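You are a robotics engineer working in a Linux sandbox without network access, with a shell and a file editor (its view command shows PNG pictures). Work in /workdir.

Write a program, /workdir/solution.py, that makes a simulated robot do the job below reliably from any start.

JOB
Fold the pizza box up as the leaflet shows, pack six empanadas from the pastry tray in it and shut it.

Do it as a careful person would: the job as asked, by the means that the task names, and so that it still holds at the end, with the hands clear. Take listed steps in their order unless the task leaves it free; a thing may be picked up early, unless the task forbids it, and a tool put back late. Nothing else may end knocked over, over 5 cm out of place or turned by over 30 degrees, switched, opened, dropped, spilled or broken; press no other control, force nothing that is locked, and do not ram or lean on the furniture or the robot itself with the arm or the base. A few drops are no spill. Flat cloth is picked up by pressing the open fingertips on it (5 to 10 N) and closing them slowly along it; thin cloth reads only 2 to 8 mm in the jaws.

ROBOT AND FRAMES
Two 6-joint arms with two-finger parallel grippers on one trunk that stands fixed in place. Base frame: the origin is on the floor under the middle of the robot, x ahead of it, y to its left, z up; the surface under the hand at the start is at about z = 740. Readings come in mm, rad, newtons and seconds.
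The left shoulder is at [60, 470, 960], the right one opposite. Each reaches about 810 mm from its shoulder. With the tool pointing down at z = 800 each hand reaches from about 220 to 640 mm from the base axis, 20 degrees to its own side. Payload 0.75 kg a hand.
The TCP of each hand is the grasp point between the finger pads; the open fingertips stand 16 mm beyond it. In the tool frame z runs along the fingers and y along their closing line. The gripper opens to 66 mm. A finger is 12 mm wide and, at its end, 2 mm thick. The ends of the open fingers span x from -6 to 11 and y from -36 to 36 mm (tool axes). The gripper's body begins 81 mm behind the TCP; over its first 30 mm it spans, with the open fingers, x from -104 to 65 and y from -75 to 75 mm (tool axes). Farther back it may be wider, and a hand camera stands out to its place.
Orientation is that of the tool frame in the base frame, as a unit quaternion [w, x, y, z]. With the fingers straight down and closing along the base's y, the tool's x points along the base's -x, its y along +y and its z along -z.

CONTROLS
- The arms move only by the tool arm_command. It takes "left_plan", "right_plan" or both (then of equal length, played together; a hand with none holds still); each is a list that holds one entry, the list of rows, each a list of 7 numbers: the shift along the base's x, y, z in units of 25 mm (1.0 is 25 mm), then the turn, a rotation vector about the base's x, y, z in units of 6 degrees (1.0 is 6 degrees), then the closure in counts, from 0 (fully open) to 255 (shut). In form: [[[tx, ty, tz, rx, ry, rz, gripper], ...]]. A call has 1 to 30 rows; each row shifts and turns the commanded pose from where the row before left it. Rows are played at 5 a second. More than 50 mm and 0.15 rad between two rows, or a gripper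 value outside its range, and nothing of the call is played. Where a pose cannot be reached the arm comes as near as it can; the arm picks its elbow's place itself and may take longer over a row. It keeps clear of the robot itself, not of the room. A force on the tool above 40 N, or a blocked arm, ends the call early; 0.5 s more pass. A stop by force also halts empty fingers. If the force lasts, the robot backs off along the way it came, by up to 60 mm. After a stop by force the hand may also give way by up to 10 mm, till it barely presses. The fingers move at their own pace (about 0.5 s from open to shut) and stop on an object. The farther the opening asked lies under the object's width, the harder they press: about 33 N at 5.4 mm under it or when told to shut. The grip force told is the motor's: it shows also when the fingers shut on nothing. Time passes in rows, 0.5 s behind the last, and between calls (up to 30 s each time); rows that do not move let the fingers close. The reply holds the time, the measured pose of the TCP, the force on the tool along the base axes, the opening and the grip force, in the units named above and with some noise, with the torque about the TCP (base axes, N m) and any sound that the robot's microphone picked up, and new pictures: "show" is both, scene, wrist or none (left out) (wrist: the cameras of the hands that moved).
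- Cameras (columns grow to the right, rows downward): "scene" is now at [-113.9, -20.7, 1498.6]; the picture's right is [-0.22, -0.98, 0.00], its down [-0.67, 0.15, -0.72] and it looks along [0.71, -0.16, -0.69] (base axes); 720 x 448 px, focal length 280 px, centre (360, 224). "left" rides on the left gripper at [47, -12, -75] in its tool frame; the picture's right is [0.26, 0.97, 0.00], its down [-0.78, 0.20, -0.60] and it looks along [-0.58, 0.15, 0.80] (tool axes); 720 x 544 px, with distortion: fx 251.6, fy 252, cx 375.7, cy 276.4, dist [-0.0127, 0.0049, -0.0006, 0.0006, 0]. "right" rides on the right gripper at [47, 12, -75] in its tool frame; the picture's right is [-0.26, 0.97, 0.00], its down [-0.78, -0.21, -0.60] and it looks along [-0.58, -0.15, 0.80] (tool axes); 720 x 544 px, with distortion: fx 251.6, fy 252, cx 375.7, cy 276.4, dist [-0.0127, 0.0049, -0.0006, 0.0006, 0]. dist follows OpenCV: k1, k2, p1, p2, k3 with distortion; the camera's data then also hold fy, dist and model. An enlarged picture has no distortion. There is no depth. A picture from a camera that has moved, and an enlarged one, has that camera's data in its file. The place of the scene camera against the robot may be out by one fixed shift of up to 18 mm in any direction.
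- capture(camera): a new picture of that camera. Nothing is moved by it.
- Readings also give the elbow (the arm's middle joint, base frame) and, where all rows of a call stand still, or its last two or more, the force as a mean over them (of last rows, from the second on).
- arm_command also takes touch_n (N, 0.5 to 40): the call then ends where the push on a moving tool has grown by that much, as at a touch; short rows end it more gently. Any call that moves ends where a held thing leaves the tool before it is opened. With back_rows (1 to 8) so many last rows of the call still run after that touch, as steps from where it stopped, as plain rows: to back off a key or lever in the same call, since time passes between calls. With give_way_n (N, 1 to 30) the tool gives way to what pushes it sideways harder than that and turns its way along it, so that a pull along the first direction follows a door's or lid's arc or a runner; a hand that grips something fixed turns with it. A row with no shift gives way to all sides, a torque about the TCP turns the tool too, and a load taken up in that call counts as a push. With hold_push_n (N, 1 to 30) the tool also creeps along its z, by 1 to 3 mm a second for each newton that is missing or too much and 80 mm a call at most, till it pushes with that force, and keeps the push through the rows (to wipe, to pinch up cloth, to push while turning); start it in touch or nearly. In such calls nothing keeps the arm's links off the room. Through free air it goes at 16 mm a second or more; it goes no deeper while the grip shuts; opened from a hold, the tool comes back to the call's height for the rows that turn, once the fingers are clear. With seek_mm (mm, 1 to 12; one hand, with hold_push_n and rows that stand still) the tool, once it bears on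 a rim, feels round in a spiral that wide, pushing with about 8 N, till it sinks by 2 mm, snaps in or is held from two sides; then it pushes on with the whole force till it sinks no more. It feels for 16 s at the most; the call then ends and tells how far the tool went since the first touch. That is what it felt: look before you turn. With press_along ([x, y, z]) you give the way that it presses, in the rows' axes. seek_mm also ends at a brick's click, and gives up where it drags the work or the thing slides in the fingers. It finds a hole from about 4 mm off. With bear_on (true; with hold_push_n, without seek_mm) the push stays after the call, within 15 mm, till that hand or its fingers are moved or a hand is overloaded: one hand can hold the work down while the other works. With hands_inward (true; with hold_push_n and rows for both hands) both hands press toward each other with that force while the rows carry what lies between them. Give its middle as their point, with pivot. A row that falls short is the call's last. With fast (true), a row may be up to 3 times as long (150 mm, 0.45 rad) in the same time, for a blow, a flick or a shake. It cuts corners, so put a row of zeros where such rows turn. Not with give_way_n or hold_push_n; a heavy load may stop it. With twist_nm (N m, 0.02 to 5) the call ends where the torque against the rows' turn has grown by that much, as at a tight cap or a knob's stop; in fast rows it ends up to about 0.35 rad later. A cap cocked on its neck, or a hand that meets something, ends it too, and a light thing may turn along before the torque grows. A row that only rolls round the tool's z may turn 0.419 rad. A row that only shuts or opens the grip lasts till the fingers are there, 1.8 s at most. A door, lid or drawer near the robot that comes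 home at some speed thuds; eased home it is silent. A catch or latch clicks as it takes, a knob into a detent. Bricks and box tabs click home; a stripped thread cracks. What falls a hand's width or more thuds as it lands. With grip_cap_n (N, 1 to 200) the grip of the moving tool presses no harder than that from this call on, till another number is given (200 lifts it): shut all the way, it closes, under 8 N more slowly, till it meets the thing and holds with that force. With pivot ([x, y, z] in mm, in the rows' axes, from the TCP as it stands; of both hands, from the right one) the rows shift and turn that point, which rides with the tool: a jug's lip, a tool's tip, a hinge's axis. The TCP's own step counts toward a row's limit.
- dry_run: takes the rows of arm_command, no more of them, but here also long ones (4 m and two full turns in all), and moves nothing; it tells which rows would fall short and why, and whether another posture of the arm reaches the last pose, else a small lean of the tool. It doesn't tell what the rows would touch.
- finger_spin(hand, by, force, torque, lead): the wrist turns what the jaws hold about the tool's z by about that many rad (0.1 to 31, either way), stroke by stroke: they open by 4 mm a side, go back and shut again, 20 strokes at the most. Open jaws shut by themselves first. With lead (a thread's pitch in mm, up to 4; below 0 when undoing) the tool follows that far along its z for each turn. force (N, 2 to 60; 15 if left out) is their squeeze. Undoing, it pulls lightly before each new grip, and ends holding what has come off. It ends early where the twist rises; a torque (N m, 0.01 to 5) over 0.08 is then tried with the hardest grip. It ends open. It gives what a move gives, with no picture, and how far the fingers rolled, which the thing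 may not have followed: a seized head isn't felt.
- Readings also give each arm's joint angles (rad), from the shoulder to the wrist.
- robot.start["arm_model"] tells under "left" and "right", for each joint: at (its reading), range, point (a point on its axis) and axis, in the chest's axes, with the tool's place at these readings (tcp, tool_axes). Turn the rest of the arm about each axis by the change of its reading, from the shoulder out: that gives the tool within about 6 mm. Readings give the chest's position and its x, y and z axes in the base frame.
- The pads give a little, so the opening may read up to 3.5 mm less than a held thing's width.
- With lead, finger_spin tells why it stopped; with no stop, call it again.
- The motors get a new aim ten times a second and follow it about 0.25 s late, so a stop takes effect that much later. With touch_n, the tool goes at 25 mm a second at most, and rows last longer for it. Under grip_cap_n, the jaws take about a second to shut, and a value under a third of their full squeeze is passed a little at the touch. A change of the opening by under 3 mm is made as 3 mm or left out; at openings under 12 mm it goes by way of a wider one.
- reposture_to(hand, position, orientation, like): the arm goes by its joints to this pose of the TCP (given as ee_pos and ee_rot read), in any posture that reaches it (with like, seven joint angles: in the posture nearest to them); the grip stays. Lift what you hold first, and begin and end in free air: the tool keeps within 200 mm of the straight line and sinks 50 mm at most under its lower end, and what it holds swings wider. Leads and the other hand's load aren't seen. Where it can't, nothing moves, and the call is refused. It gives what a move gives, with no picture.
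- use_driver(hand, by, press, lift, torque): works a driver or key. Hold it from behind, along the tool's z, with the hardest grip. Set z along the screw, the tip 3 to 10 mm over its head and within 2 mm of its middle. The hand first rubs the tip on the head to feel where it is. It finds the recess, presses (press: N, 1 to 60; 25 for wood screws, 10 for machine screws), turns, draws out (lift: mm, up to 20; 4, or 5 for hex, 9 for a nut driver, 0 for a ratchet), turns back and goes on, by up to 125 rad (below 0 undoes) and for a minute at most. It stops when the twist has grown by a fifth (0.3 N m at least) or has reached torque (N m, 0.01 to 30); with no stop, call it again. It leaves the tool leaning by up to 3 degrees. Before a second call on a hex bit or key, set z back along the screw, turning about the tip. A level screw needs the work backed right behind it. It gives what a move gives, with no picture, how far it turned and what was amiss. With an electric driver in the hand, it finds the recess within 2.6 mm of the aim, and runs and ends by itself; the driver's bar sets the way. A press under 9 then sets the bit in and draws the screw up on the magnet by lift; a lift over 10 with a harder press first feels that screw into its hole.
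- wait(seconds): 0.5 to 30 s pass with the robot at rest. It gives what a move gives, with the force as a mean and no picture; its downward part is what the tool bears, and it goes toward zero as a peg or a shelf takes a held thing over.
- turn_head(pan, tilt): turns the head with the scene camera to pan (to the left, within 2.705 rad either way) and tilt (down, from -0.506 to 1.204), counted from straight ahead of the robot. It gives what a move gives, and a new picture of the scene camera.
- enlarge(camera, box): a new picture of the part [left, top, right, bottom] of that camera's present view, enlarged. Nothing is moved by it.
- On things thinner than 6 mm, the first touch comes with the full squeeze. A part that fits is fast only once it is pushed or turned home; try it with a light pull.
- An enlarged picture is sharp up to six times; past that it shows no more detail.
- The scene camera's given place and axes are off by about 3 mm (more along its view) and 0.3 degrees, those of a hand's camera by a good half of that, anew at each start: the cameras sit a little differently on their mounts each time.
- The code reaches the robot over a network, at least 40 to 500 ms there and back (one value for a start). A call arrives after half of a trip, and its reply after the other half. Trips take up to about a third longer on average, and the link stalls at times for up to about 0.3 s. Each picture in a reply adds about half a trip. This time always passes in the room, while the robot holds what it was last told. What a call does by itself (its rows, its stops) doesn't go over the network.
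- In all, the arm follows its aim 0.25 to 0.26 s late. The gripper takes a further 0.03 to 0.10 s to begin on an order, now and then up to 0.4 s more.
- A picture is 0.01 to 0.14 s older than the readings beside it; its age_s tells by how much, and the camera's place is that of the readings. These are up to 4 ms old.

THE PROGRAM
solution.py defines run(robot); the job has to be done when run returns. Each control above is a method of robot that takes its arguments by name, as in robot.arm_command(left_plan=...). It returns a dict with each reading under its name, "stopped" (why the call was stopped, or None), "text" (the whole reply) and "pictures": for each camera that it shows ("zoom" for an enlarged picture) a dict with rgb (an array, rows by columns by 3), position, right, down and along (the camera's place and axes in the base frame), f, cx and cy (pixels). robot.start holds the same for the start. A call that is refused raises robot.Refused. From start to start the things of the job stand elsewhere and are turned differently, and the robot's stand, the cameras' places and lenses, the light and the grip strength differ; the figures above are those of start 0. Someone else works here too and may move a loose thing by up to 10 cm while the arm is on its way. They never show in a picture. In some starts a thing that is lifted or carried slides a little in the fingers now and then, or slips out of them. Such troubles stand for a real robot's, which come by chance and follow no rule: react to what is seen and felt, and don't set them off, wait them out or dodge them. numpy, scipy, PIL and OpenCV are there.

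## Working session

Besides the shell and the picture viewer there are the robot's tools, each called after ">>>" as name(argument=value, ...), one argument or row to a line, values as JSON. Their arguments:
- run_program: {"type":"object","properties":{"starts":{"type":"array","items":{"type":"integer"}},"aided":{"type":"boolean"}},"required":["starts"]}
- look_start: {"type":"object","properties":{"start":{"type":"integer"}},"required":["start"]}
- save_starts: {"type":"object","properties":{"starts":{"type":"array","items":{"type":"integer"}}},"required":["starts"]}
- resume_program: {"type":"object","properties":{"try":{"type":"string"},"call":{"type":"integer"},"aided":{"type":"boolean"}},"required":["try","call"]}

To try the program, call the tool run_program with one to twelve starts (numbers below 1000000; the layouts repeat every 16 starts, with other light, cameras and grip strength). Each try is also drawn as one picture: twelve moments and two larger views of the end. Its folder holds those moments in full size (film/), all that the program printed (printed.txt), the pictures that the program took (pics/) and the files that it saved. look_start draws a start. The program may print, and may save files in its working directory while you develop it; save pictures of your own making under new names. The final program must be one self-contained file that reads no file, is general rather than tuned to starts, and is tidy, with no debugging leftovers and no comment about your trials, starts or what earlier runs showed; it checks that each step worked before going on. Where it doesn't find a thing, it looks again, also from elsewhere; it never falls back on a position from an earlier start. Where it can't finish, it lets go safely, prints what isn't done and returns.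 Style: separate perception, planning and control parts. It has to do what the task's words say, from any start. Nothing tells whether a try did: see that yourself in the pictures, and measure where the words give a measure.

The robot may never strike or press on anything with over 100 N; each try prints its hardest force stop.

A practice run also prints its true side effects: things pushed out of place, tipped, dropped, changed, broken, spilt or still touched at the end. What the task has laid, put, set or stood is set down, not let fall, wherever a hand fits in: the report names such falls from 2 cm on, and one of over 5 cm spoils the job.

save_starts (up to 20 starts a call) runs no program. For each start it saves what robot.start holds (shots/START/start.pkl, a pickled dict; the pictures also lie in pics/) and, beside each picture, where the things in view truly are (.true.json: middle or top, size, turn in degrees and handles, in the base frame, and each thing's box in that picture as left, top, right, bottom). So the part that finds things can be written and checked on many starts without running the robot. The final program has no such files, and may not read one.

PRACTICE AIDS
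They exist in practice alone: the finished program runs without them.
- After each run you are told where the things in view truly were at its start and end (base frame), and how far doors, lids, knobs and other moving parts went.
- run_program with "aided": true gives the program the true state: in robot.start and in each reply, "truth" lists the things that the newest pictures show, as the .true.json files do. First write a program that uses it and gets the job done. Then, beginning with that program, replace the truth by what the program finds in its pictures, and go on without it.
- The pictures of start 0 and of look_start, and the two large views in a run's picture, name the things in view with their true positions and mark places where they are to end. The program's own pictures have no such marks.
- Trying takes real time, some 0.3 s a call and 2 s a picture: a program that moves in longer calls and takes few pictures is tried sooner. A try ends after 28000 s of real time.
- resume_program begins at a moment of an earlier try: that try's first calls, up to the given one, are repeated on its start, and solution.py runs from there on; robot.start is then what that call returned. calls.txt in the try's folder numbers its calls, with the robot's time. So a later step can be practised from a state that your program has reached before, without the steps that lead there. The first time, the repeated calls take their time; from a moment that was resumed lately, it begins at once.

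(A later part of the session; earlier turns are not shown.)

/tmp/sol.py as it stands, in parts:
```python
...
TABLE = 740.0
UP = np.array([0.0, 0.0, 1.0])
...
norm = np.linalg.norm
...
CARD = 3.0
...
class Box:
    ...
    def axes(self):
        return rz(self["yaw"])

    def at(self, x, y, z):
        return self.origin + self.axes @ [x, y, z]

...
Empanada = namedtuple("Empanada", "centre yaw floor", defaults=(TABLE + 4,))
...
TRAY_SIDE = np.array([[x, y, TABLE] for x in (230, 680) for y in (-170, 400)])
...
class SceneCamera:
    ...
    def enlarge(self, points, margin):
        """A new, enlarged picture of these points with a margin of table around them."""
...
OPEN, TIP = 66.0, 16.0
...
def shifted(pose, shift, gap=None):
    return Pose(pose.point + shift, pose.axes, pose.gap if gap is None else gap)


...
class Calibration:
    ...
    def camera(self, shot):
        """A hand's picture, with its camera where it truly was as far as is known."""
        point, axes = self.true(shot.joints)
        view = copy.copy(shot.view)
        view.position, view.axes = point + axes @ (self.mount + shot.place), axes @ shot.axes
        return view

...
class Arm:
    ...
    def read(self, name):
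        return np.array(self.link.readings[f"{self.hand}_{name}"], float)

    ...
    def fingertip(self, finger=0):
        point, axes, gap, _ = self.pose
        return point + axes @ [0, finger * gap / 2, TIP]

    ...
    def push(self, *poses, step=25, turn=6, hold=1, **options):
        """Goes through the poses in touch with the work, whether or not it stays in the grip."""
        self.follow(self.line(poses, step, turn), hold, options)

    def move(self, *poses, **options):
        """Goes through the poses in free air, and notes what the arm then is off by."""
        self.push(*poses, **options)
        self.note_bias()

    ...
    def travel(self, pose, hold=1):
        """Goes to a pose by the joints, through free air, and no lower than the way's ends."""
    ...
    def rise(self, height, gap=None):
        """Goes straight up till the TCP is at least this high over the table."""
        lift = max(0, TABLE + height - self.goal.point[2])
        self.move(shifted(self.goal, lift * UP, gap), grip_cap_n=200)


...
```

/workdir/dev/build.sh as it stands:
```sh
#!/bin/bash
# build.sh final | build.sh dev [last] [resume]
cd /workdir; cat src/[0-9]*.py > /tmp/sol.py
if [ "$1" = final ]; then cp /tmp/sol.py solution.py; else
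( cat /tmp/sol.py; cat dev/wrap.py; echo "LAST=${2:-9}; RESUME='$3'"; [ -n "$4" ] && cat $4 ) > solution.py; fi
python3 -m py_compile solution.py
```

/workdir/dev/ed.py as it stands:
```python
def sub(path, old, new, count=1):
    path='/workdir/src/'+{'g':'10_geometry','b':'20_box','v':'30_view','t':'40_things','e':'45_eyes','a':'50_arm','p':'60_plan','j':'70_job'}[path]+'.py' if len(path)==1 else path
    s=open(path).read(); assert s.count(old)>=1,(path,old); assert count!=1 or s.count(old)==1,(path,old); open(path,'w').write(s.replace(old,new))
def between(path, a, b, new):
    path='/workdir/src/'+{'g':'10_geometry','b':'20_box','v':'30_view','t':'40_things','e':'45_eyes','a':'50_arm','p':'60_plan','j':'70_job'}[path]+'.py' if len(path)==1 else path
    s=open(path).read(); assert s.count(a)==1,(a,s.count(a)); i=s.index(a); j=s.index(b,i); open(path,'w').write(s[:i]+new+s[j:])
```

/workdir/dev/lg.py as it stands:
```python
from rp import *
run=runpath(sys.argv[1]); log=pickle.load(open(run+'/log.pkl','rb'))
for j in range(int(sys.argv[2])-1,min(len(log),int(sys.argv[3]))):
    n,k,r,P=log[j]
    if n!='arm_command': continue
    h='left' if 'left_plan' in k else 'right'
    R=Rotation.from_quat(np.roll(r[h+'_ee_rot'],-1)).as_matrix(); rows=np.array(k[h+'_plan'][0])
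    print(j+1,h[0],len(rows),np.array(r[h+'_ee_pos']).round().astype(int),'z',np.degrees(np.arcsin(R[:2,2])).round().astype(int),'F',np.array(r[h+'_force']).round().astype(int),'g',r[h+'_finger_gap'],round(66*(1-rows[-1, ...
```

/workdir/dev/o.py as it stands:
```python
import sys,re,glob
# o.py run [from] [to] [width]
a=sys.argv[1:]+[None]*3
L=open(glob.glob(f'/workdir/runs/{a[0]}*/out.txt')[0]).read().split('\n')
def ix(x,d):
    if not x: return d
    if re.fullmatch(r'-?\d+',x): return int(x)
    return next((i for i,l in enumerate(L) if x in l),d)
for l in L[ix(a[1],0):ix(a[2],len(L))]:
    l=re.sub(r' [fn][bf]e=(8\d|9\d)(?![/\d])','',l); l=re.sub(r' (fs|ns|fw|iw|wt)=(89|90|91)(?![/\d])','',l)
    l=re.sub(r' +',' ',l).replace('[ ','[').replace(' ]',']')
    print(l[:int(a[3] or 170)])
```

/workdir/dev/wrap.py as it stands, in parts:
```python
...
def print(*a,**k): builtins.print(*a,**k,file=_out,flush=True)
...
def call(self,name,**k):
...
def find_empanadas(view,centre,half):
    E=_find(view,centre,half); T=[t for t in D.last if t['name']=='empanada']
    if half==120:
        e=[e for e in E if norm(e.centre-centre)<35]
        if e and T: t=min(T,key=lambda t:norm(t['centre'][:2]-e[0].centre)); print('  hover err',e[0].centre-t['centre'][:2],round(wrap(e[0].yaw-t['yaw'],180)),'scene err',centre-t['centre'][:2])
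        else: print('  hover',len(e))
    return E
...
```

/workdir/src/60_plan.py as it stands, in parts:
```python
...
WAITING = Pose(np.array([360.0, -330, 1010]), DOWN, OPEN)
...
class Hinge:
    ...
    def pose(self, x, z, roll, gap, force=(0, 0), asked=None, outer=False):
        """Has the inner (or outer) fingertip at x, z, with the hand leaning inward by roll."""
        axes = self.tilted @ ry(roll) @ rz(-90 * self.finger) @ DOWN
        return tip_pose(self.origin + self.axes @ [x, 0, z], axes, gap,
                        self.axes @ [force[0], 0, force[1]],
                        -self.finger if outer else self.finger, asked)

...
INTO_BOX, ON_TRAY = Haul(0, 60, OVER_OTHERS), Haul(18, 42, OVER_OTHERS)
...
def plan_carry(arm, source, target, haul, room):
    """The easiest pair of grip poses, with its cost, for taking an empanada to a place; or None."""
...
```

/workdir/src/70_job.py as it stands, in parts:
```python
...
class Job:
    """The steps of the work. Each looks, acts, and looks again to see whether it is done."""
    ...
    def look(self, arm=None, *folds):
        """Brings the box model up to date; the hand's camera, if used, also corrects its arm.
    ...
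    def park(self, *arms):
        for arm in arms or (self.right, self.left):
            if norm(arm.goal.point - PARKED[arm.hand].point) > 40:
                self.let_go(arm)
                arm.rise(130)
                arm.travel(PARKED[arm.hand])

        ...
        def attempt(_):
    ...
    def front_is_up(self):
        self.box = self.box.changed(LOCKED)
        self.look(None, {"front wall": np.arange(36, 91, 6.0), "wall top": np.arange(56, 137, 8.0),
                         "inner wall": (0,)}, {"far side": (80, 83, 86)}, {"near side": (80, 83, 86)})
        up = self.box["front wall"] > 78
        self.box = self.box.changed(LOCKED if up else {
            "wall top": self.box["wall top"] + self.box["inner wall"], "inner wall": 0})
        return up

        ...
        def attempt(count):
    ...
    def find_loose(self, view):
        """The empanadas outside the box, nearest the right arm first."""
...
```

>>> resume_program(
  try="081_start27",
  call=411,
  aided=true,
)

```text
start 27: the program ran to its end; ended at 1363 s after 158 calls; force stops 0; side effects: none; picture: runs/084_start27/film.png
truly, at the start (base frame, mm): pizza box middle [484.0, -330.0, 741.0], turned 177.0 degrees; empanada middle [588.0, 171.0, 758.0], turned -89.0 degrees; pizza box inside top [484.0, -331.0, 743.0], turned 177.0 degrees; empanada middle [422.0, 175.0, 758.0], turned -87.0 degrees; empanada middle [505.0, 173.0, 758.0], turned -93.0 degrees; empanada middle [502.0, 57.0, 758.0], turned -88.0 degrees; empanada middle [419.0, 59.0, 758.0], turned -94.0 degrees; empanada middle [585.0, 55.0, 758.0], turned -95.0 degrees; pizza box front wall middle [492.0, -194.0, 741.0], turned to -0.0 degrees (shut 90.0, open 0.0); pizza box right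 side middle [334.0, -321.0, 741.0], turned to 0.0 degrees (shut 90.0, open 0.0); pizza box right front ear middle [342.0, -184.0, 741.0], turned to 0.0 degrees (shut 90.0, open 0.0); pizza box wall top middle [494.0, -166.0, 741.0], turned to -0.0 degrees (shut 90.0, open 0.0); pizza box inner wall middle [496.0, -139.0, 741.0], turned to 0.0 degrees (shut 90.0, open 0.0); pizza box back wall middle [476.0, -466.0, 741.0], turned to -0.0 degrees (shut 90.0, open 0.0); pizza box right back ear middle [326.0, -456.0, 741.0], turned to 0.0 degrees (shut 90.0, open 0.0); pizza box left side middle [635.0, -339.0, 741.0], turned to 0.0 degrees (shut 90.0, open 0.0)
truly, at the end (base frame, mm): pizza box middle [397.0, -266.0, 742.0], turned 179.0 degrees; empanada middle [588.0, 171.0, 758.0], turned -89.0 degrees; pizza box inside top [397.0, -268.0, 743.0], turned 179.0 degrees; empanada middle [422.0, 175.0, 758.0], turned -87.0 degrees; empanada middle [505.0, 173.0, 758.0], turned -93.0 degrees; empanada middle [502.0, 57.0, 758.0], turned -88.0 degrees; empanada middle [419.0, 59.0, 758.0], turned -94.0 degrees; empanada middle [585.0, 55.0, 758.0], turned -95.0 degrees; pizza box wall top middle [398.0, -158.0, 791.0], turned to 80.7 degrees (shut 90.0, open 0.0); pizza box inner wall middle [398.0, -161.0, 768.0], turned to 98.4 degrees (shut 90.0, open 0.0); pizza box front wall middle [398.0, -154.0, 766.0], turned to 89.5 degrees (shut 90.0, open 0.0); pizza box right front ear middle [301.0, -156.0, 766.0], turned to 89.6 degrees (shut 90.0, open 0.0); pizza box left side middle [524.0, -268.0, 766.0], turned to 88.9 degrees (shut 90.0, open 0.0); pizza box right side middle [270.0, -264.0, 766.0], turned to 89.6 degrees (shut 90.0, open 0.0); pizza box left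 back ear middle [495.0, -379.0, 767.0], turned to 82.4 degrees (shut 90.0, open 0.0); pizza box right back ear middle [296.0, -376.0, 766.0], turned to 82.7 degrees (shut 90.0, open 0.0)
truly, parts that move: pizza box front wall turns from 90 (shut) to 0 (open) degrees: -0 at the start, -0 to 91.7 on the way, 89.5 at the end; pizza box right side turns from 90 (shut) to 0 (open) degrees: 0 at the start, 0 to 90.1 on the way, 89.6 at the end; pizza box right front ear turns from 90 (shut) to 0 (open) degrees: 0 at the start, 0 to 99.8 on the way, 89.6 at the end; pizza box wall top turns from 90 (shut) to 0 (open) degrees: -0 at the start, -0 to 97.2 on the way, 80.7 at the end; pizza box inner wall turns from 90 (shut) to 0 (open) degrees: 0 at the start, 0 to 109.2 on the way, 98.4 at the end; pizza box back wall turns from 90 (shut) to 0 (open) degrees: -0 at the start, -3.3 to 0.6 on the way, -0 at the end; pizza box right back ear turns from 90 (shut) to 0 (open) degrees: 0 at the start, 0 to 82.9 on the way, 82.7 at the end; pizza box left side turns from 90 (shut) to 0 (open) degrees: 0 at the start, 0 to 90.1 on the way, 88.9 at the end
```

```bash
cd /workdir; python3 dev/o.py 084_start27 3 200 150 | grep -v "^ look.*s0\...\s*$" | sed 's/e\[[^]]*\] //' | head -42; tail -3 runs/084_start27/out.txt | cut -c1-200
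```

```text
 placed wall top in 7
 look#10 395,-310,-1 s0.70 w0.73 [-0.4 0.4 -0.4] wt=57/41 WRONG
 stroke wall top aim 110 sq 10 full True
 look#21 394,-312,-1 s0.68 w0.74 [0.5 0.4 0.4] wt=64/48 WRONG
 placed front wall in 6
 look#30 401,-257,-1 s0.70 w0.70 [-1. -0.6 0.2] fw=-0/0 
 stroke front wall aim 91 sq 10 full False
 look#41 399,-256,-1 s0.68 w0.62 [-0.6 -0.4 -0.6] fw=21/21 
 stroke front wall aim 91 sq 11 full False
 look#52 399,-262,-1 s0.66 w0.59 [4.1 0.6 -6.] fw=44/45 
 look#56 399,-262,-1 s0.64 w0.77 [-1.3 0.4 2.9] 
 1572 l [-54. 99. 98.] [-54. 99. 98.] F [-4. 8. 1.] g 0.0 fs=80 iw=17 ns=81 wt=44 [395.8 -263.4 -1.6]
 look#66 400,-260,-2 s0.57 w0.52 [-0.2 -0.3 0.3] wt=59/44 WRONG
 1575 l [-55. 100. 68.] [-55. 100. 68.] F [-0. -1. 1.] g 0.0 fs=80 iw=17 ns=81 wt=44 [395.7 -263.4 -1.6]
 1576 l [-55. 100. 60.] [-55. 100. 60.] F [4. -1. 31.] g 0.0 fs=81 fw=92 iw=19 nfe=100 ns=81 wt=50 [395.7 -263.4 -1.6]
 1577 r [34. 70. 93.] [34. 23. 46.] F [4. 1. -3.] g 66.0 fs=87 fw=88 iw=19 ns=88 wt=79 [395.7 -263.4 -1.6]
 1581 r [81. 126. 85.] [81. 71. 85.] F [-7. -4. 0.] g 55.1 fs=88 fw=87 iw=19 ns=88 wt=81 [395.7 -263.4 -1.6]
 raised fs=88 fw=87 iw=19 ns=88 wt=81 [395.7 -263.4 -1.6]
 look#76 400,-261,-2 s0.55 fw=78/87 wt=132/82 iw=-17/19 fs=89/88 ns=87/88 WRONG
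 stop#81 held push_inner_wall:1594
 1607 r [80. 112. 14.] [80. 94. 16.] F [-6. -5. 0.] g 17.7 wt=78 [396.8 -265.4 -1.6]
 1607 r [80. 116. 13.] [80. 99. 18.] F [-5. -6. -0.] g 16.7 bw=-3 iw=94 wt=76 [397. -262.2 -1.1]
 1607 r [79. 114. 10.] [79. 98. 12.] F [8. 5. -2.] g 16.2 iw=95 wt=75 [396.2 -263.4 -1.1]
 1607 r [80. 114. 12.] [80. 98. 12.] F [6. 6. -1.] g 16.0 iw=96 wt=75 [396.6 -263.8 -1.3]
 1607 r [81. 115. 13.] [81. 101. 15.] F [-5. -5. 0.] g 13.9 iw=100 wt=72 [397.2 -262.4 -1.6]
 1607 r [81. 116. 13.] [81. 104. 17.] F [-7. -6. -1.] g 12.9 bw=-3 iw=103 wt=71 [397.6 -261.4 -1.2]
 1611 r [77. 112. 12.] [78. 100. 12.] F [7. 6. 4.] g 12.2 iw=104 wt=70 [395.2 -265.2 -1.]
 1611 r [77. 110. 12.] [77. 102. 12.] F [5. 5. 1.] g 8.3 iw=109 wt=71 [394.8 -267. -1.]
 1611 r [77. 110. 12.] [77. 102. 12.] F [5. 4. 2.] g 8.3 iw=109 wt=71 [394.8 -267. -1.]
 1611 r [77. 111. 12.] [77. 102. 12.] F [3. 3. 1.] g 8.7 iw=109 wt=71 [394.8 -267. -1.]
 1611 r [77. 111. 12.] [77. 102. 12.] F [3. 3. -1.] g 8.7 iw=109 wt=71 [394.8 -267. -1.]
 1611 r [77. 110. 12.] [77. 102. 12.] F [3. 2. -1.] g 8.8 iw=108 wt=72 [394.8 -267.4 -1.1]
 1611 r [77. 110. 12.] [77. 101. 12.] F [5. 4. 2.] g 9.2 iw=105 wt=75 [394.2 -267.6 -1.1]
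 1612 r [88. 127. 29.] [88. 97. 28.] F [0. 0. -4.] g 30.3 iw=103 wt=76 [394.3 -267.1 -0.9]
 pushed iw=103 wt=76 [394.3 -267.1 -0.9]
 look#123 398,-265,-1 s0.70 fw=91/90 wt=91/76 iw=97/103 fs=90/89 ns=88/90 WRONG
 look#127 397,-265,-1 s0.65 w0.84 [-0.9 -1.1 -0.8] 
 1611 r [0. 114. 12.] [0. 106. 12.] F [1. 1. 4.] g 8.3 iw=103 wt=78 [397.7 -265.6 -1.1]
 1611 r [0. 114. 12.] [0. 106. 12.] F [2. 1. 3.] g 8.3 iw=103 wt=78 [397.7 -265.6 -1.1]
 1611 r [0. 114. 12.] [0. 105. 12.] F [2. 0. 4.] g 8.3 iw=103 wt=78 [397.7 -265.6 -1.1]
 1611 r [-1. 113. 11.] [-1. 105. 11.] F [-1. -1. 5.] g 8.7 iw=103 wt=78 [396.9 -266.4 -0.8]
 1611 r [-1. 113. 11.] [-1. 105. 11.] F [2. 2. 6.] g 8.8 iw=103 wt=78 [396.7 -266.4 -0.7]
CK4 call 156 t 1361 real 397 fbe=82 ffe=90 fs=89 fw=90 iw=98 nbe=83 nfe=90 ns=90 wt=81 [ 396.6 -265.9   -0.9]
DONE ([], [])
END real 399 cpu 17
```

```bash
cd /workdir; python3 - <<'E'
import sys; sys.path.insert(0,'dev')
from ed import *
sub('j','up = self.box["front wall"] > 78','up = self.box["front wall"] > 70')
E
python3 dev/o.py 081_start17 CK6 | grep -v hover | cut -c1-130 | tail -22; cd dev; python3 lg.py 081_start17 748 753 | cut -c1-120;  python3 lg.py 081_start17 768 772 | cut -c1-120; python3 lg.py 081_start17 828 832 | cut -c1-120; cd ..; for s in 22 23; do grep -c . runs/081_start$s/out.txt; grep "BLOCKED\|FAILED" runs/081_start$s/out.txt | cut -c1-110 | sort | uniq -c | sort -rn | head -3; done
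```

```text
 look#739 405,-213,-0 e[3.3 4.1 0.3] s0.65 bw=14/10 l=4/8 
 grip right 45.1 True lean [4. 0.2]
 stop#750 held carry:1752
 carry right [385.2 26.2] False ([(47, -59, 17, 1, 0)], [[435.0, 113.0]])
 look#755 405,-213,-0 e[3.3 4.1 0.3] s0.66 bw=14/10 l=4/8 
 grip right 45.8 True lean [0. 0.]
 stop#769 held carry:1752
 carry right [383. 8.2] False ([(48, -58, 17, 1, 0)], [])
 look#774 416,-315,10 e[4.3 3.6 0.2] s0.76 bw=13/10 l=4/8 
 grip left 44.8 True lean [12. -0.1]
 carry left [503.1 41.9] True ([(48, -58, 17, 1, 0)], [[437.0, 118.0]])
 look#798 416,-315,10 e[4.2 3.7 0.2] s0.76 bw=13/10 l=4/8 
 grip right 45.1 True lean [8. 0.4]
 carry right [384.8 33.] True ([(48, -58, 17, 1, 0), (-55, -59, 17, 1, 0)], [])
 look#817 416,-315,10 e[4.2 3.6 0.2] s0.76 bw=13/10 l=4/8 
 grip left 45.1 True lean [0. 0.]
 stop#829 held carry:1752
 carry left [499.9 125.] False ([(48, -58, 17, 1, 0), (-55, -59, 17, 1, 0)], [[437.0, 118.0]])
 look#838 416,-315,10 e[4.3 3.6 0.2] s0.78 bw=13/10 l=4/8 
FAILED Failure('no empanada is in reach') ['pack:1812', 'insist:1950', 'insist:1434', 'a:1948', 'pack_one:1791', 'plan_packing:130
END real 2463 cpu 121

748 r 9 [384  19 761] z [ 5 -3] F [-4 -8  3] g 45.1 0 f 4  
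749 r 2 [384  19 761] z [ 5 -3] F [-5 -8  2] g 45.1 0 f 4  
750 r 16 [371 -93 827] z [ 5 -2] F [0 1 0] g 24.1 0 f 0 STOP 
751 r 3 [374 -90 837] z [ 6 -1] F [ 3  4 -1] g 56.0 56 f 0  
752 r 2 [374 -89 846] z [ 6 -1] F [ 1  0 -3] g 56.0 56 f 0  
768 r 2 [382  -1 764] z [ 0 -3] F [4 5 0] g 45.8 0 f 3  
769 r 15 [ 357 -204  814] z [ 0 -2] F [1 2 0] g 32.2 0 f 5 STOP 
770 r 3 [ 359 -203  819] z [ 0 -1] F [ 0  1 -3] g 55.6 56 f 0  
771 r 2 [ 361 -202  840] z [ 0 -1] F [-1  0 -4] g 55.6 56 f 0  
828 l 2 [495 124 760] z [-1  0] F [-2  1  4] g 45.1 0 f 4  
829 l 8 [386  33 778] z [0 0] F [ 1 -2 -1] g 32.9 0 f 0 STOP 
830 l 3 [387  32 780] z [0 0] F [1 0 0] g 56.0 56 f 0  
831 l 4 [390  28 851] z [ 1 -1] F [-1  0 -4] g 56.0 56 f 0  
300
     19   BLOCKED the left hand cannot reach [426.   0. 930.] ['pack_one:1789', 'find_loose:1799', 'travel:900']
      3   BLOCKED the left hand cannot reach [444.   0. 930.] ['pack_one:1789', 'find_loose:1799', 'travel:900']
      1 FAILED Failure('not all six empanadas are in the box') ['pack:1812', 'insist:1950', 'insist:1439'] bw=7 fbe=82
241
      1 FAILED Failure('no empanada is in reach') ['pack:1812', 'insist:1950', 'insist:1434', 'a:1948', 'pack_one:1791
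```

View /workdir/runs/081_start17/film.png

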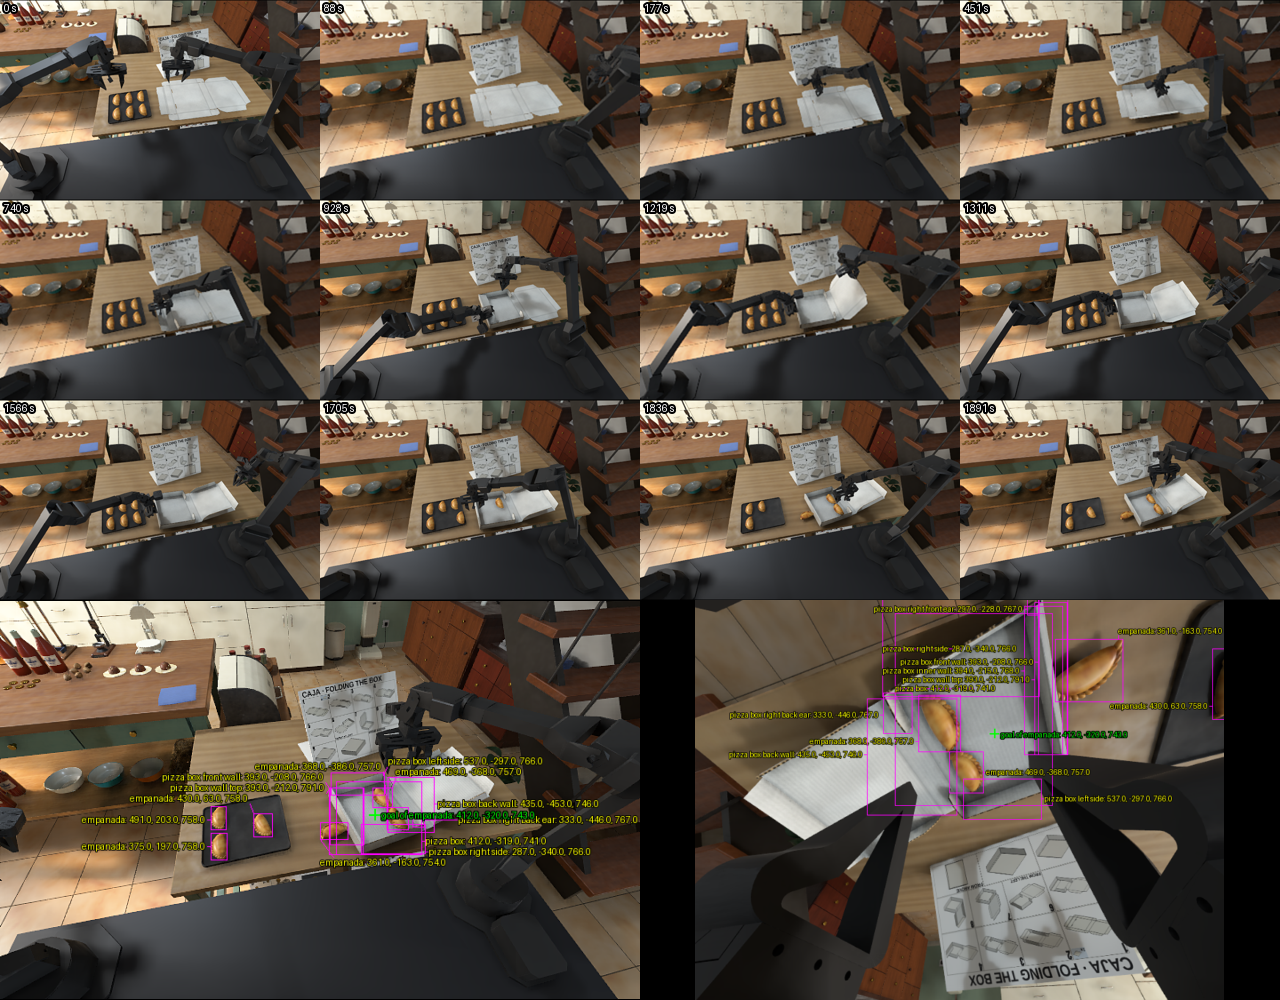

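```bash
cd /workdir; grep -n "empanada" dev/wrap.py | cut -c1-220; cat > /tmp/x2.py <<'E'
def emp(self,near):
    r=self.link.call('capture',camera='right'); T=[t for t in r['truth'] if t['name']=='empanada']
    t=min(T,key=lambda t:norm(np.array(t['middle'][:2])-near[:2])); return t
def test(self):
    arm=self.right; self.park(self.left); arm.travel(WAITING); self.look()
    view=self.camera.enlarge(TRAY_SIDE,0); e=self.find_loose(view)[0]
    tgt=Empanada(self.box.at(52,-60,0)[:2],self.box['yaw'],TABLE+CARD)
    _,pick,_=plan_carry(arm,e,tgt,INTO_BOX,self.room); arm.travel(shifted(pick,70*UP),hold=2)
    e=[f for f in find_empanadas(arm.view(),e.centre,120) if norm(f.centre-e.centre)<35][0]
    _,pick,_=plan_carry(arm,e,tgt,INTO_BOX,self.room); print(pick.axes[:,2], emp(self,pick.point))
    for l in (38,8,0): arm.move(shifted(pick,l*UP))
    for f in (3,6,9,6,3,0):
        arm.push(shifted(pick,-3.5*UP)._replace(wrench=np.r_[0,0,-f,0,0,0]),hold=2); print('push',f,round(arm.pose.point[2]-pick.point[2],1),arm.read('force').round())
        if f==9: z0=arm.pose.point[2]-pick.point[2]
    for h in (0.7,2,4,6,8,11,14):
        for _ in range(4):
            arm.move(shifted(pick,(z0+h)*UP),hold=2)
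            if abs(arm.pose.point[2]-pick.point[2]-z0-h)<.5: break
        hh=arm.pose.point[2]-pick.point[2]-z0; arm.bias=(arm.bias[0],arm.bias[1])
        arm.push(shifted(pick,(z0+h)*UP,0),hold=12,grip_cap_n=4); g=arm.gap; h2=arm.pose.point[2]-pick.point[2]-z0
        arm.push(shifted(pick,(z0+h)*UP,0),hold=3,grip_cap_n=5.5); g2=arm.gap; ff=float(arm.read('finger_force'))
        if h in (2,): self.camera.enlarge(np.array([arm.fingertip()]),60)
        ok=arm.attempt(shifted(pick,(z0+h+12)*UP,0),hold=3); t=emp(self,pick.point)
        print('h',h,round(hh,1),round(h2,1),'gap',g,g2,arm.gap,'f',ff,ok,'rise',round(arm.pose.point[2]-pick.point[2]-z0-h2,1),t['middle'])
        arm.push(shifted(pick,(z0+h)*UP,0 if ok else OPEN),hold=2); arm.push(shifted(pick,(z0+h)*UP),hold=3,grip_cap_n=200)
    arm.rise(100)
Job.pack=test
E
bash dev/build.sh dev 7 /workdir/runs/081_start17/ck6.pkl /tmp/x2.py
```

```text
88:    return [(*b.local(np.array(t['centre'])).round().astype(int).tolist(),int(wrap(t['yaw']-p[2],180)),t['tilt']) for t in T if t['name']=='empanada' and b.local(np.array(t['centre']))[1]<125],[t['centre'][:2] for t i
90:_find=find_empanadas
91:def find_empanadas(view,centre,half):
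92:    E=_find(view,centre,half); T=[t for t in D.last if t['name']=='empanada']
```

>>> resume_program(
  try="081_start17",
  call=694,
  aided=true,
)

```text
start 17: the program ran to its end; ended at 1605 s after 7 calls; force stops 1, the hardest at 40 N; side effects: none; picture: runs/085_start17/film.png
truly, at the start (base frame, mm): pizza box middle [456.0, -303.0, 741.0], turned -180.0 degrees; empanada middle [372.0, 192.0, 758.0], turned 6.0 degrees; pizza box inside top [456.0, -304.0, 743.0], turned -180.0 degrees; empanada middle [377.0, 109.0, 758.0], turned 2.0 degrees; empanada middle [498.0, 33.0, 758.0], turned 1.0 degrees; empanada middle [488.0, 199.0, 758.0], turned 0.0 degrees; empanada middle [493.0, 116.0, 758.0], turned 7.0 degrees; empanada middle [382.0, 26.0, 758.0], turned 8.0 degrees; pizza box right front ear middle [304.0, -165.0, 741.0], turned to 0.0 degrees (shut 90.0, open 0.0); pizza box front wall middle [455.0, -166.0, 741.0], turned to -0.0 degrees (shut 90.0, open 0.0); pizza box wall top middle [455.0, -139.0, 741.0], turned to -0.0 degrees (shut 90.0, open 0.0); pizza box inner wall middle [455.0, -111.0, 741.0], turned to 0.0 degrees (shut 90.0, open 0.0); pizza box right side middle [304.0, -303.0, 741.0], turned to 0.0 degrees (shut 90.0, open 0.0); pastry tray middle [435.0, 113.0, 746.0], turned 4.0 degrees; pizza box left front ear middle [606.0, -165.0, 741.0], turned to 0.0 degrees (shut 90.0, open 0.0); pizza box left side middle [607.0, -303.0, 741.0], turned to 0.0 degrees (shut 90.0, open 0.0)
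truly, at the end (base frame, mm): pizza box middle [401.0, -217.0, 741.0], turned 179.0 degrees; empanada middle [372.0, 192.0, 758.0], turned 6.0 degrees; pizza box inside top [401.0, -218.0, 743.0], turned 179.0 degrees; empanada middle [377.0, 109.0, 758.0], turned 2.0 degrees; empanada middle [498.0, 33.0, 758.0], turned 1.0 degrees; empanada middle [488.0, 199.0, 758.0], turned 0.0 degrees; empanada middle [493.0, 116.0, 758.0], turned 7.0 degrees; empanada middle [382.0, 26.0, 758.0], turned 8.0 degrees; pastry tray middle [435.0, 113.0, 746.0], turned 4.0 degrees; pizza box wall top middle [402.0, -108.0, 791.0], turned to 81.4 degrees (shut 90.0, open 0.0); pizza box front wall middle [402.0, -105.0, 766.0], turned to 89.5 degrees (shut 90.0, open 0.0); pizza box inner wall middle [402.0, -112.0, 768.0], turned to 97.7 degrees (shut 90.0, open 0.0); pizza box right front ear middle [304.0, -107.0, 767.0], turned to 89.6 degrees (shut 90.0, open 0.0); pizza box right side middle [274.0, -215.0, 766.0], turned to 88.8 degrees (shut 90.0, open 0.0); pizza box left side middle [528.0, -218.0, 766.0], turned to 89.2 degrees (shut 90.0, open 0.0); pizza box right back ear middle [300.0, -327.0, 767.0], turned to 82.9 degrees (shut 90.0, open 0.0)
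truly, parts that move: pizza box right front ear turns from 90 (shut) to 0 (open) degrees: 0 at the start, -23.2 to 140.4 on the way, 89.6 at the end; pizza box front wall turns from 90 (shut) to 0 (open) degrees: -0 at the start, -0.1 to 91.6 on the way, 89.5 at the end; pizza box wall top turns from 90 (shut) to 0 (open) degrees: -0 at the start, -0 to 97.1 on the way, 81.4 at the end; pizza box inner wall turns from 90 (shut) to 0 (open) degrees: 0 at the start, -1.1 to 109.2 on the way, 97.7 at the end; pizza box right side turns from 90 (shut) to 0 (open) degrees: 0 at the start, 0 to 144.2 on the way, 88.8 at the end; pizza box left front ear turns from 90 (shut) to 0 (open) degrees: 0 at the start, -21.4 to 139.5 on the way, 89.6 at the end; pizza box left side turns from 90 (shut) to 0 (open) degrees: 0 at the start, 0 to 145.3 on the way, 89.2 at the end; pizza box right back ear turns from 90 (shut) to 0 (open) degrees: 0 at the start, -23.2 to 140.6 on the way, 82.9 at the end
```

```bash
cd /workdir; python3 dev/o.py 085_start17 0 200 330
```

```text
== packing six empanadas
 look#2 405,-213,-0 e[3.4 4.1 0.3] s0.67 bw=13/10 l=4/8 
 hover err [6.4 4.2] -1 scene err [4.2 3.7]
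Traceback (most recent call last):
 File "solution.py", line 1996, in run
 print('==',name); step(); job.link.wait(.5); _save(job,i); n=D.n
 ~~~~^^
 File "solution.py", line 2021, in test
 _,pick,_=plan_carry(arm,e,tgt,INTO_BOX,self.room); print(pick.axes[:,2], emp(self,pick.point))
 ~~~^^^^^^^^^^^^^^^^^
 File "solution.py", line 2014, in emp
 t=min(T,key=lambda t:norm(np.array(t['middle'][:2])-near[:2])); return t
 File "solution.py", line 2014, in <lambda>
 t=min(T,key=lambda t:norm(np.array(t['middle'][:2])-near[:2])); return t
 ~^^^^^^^^^^
KeyError: 'middle'

END real 18 cpu 2
```

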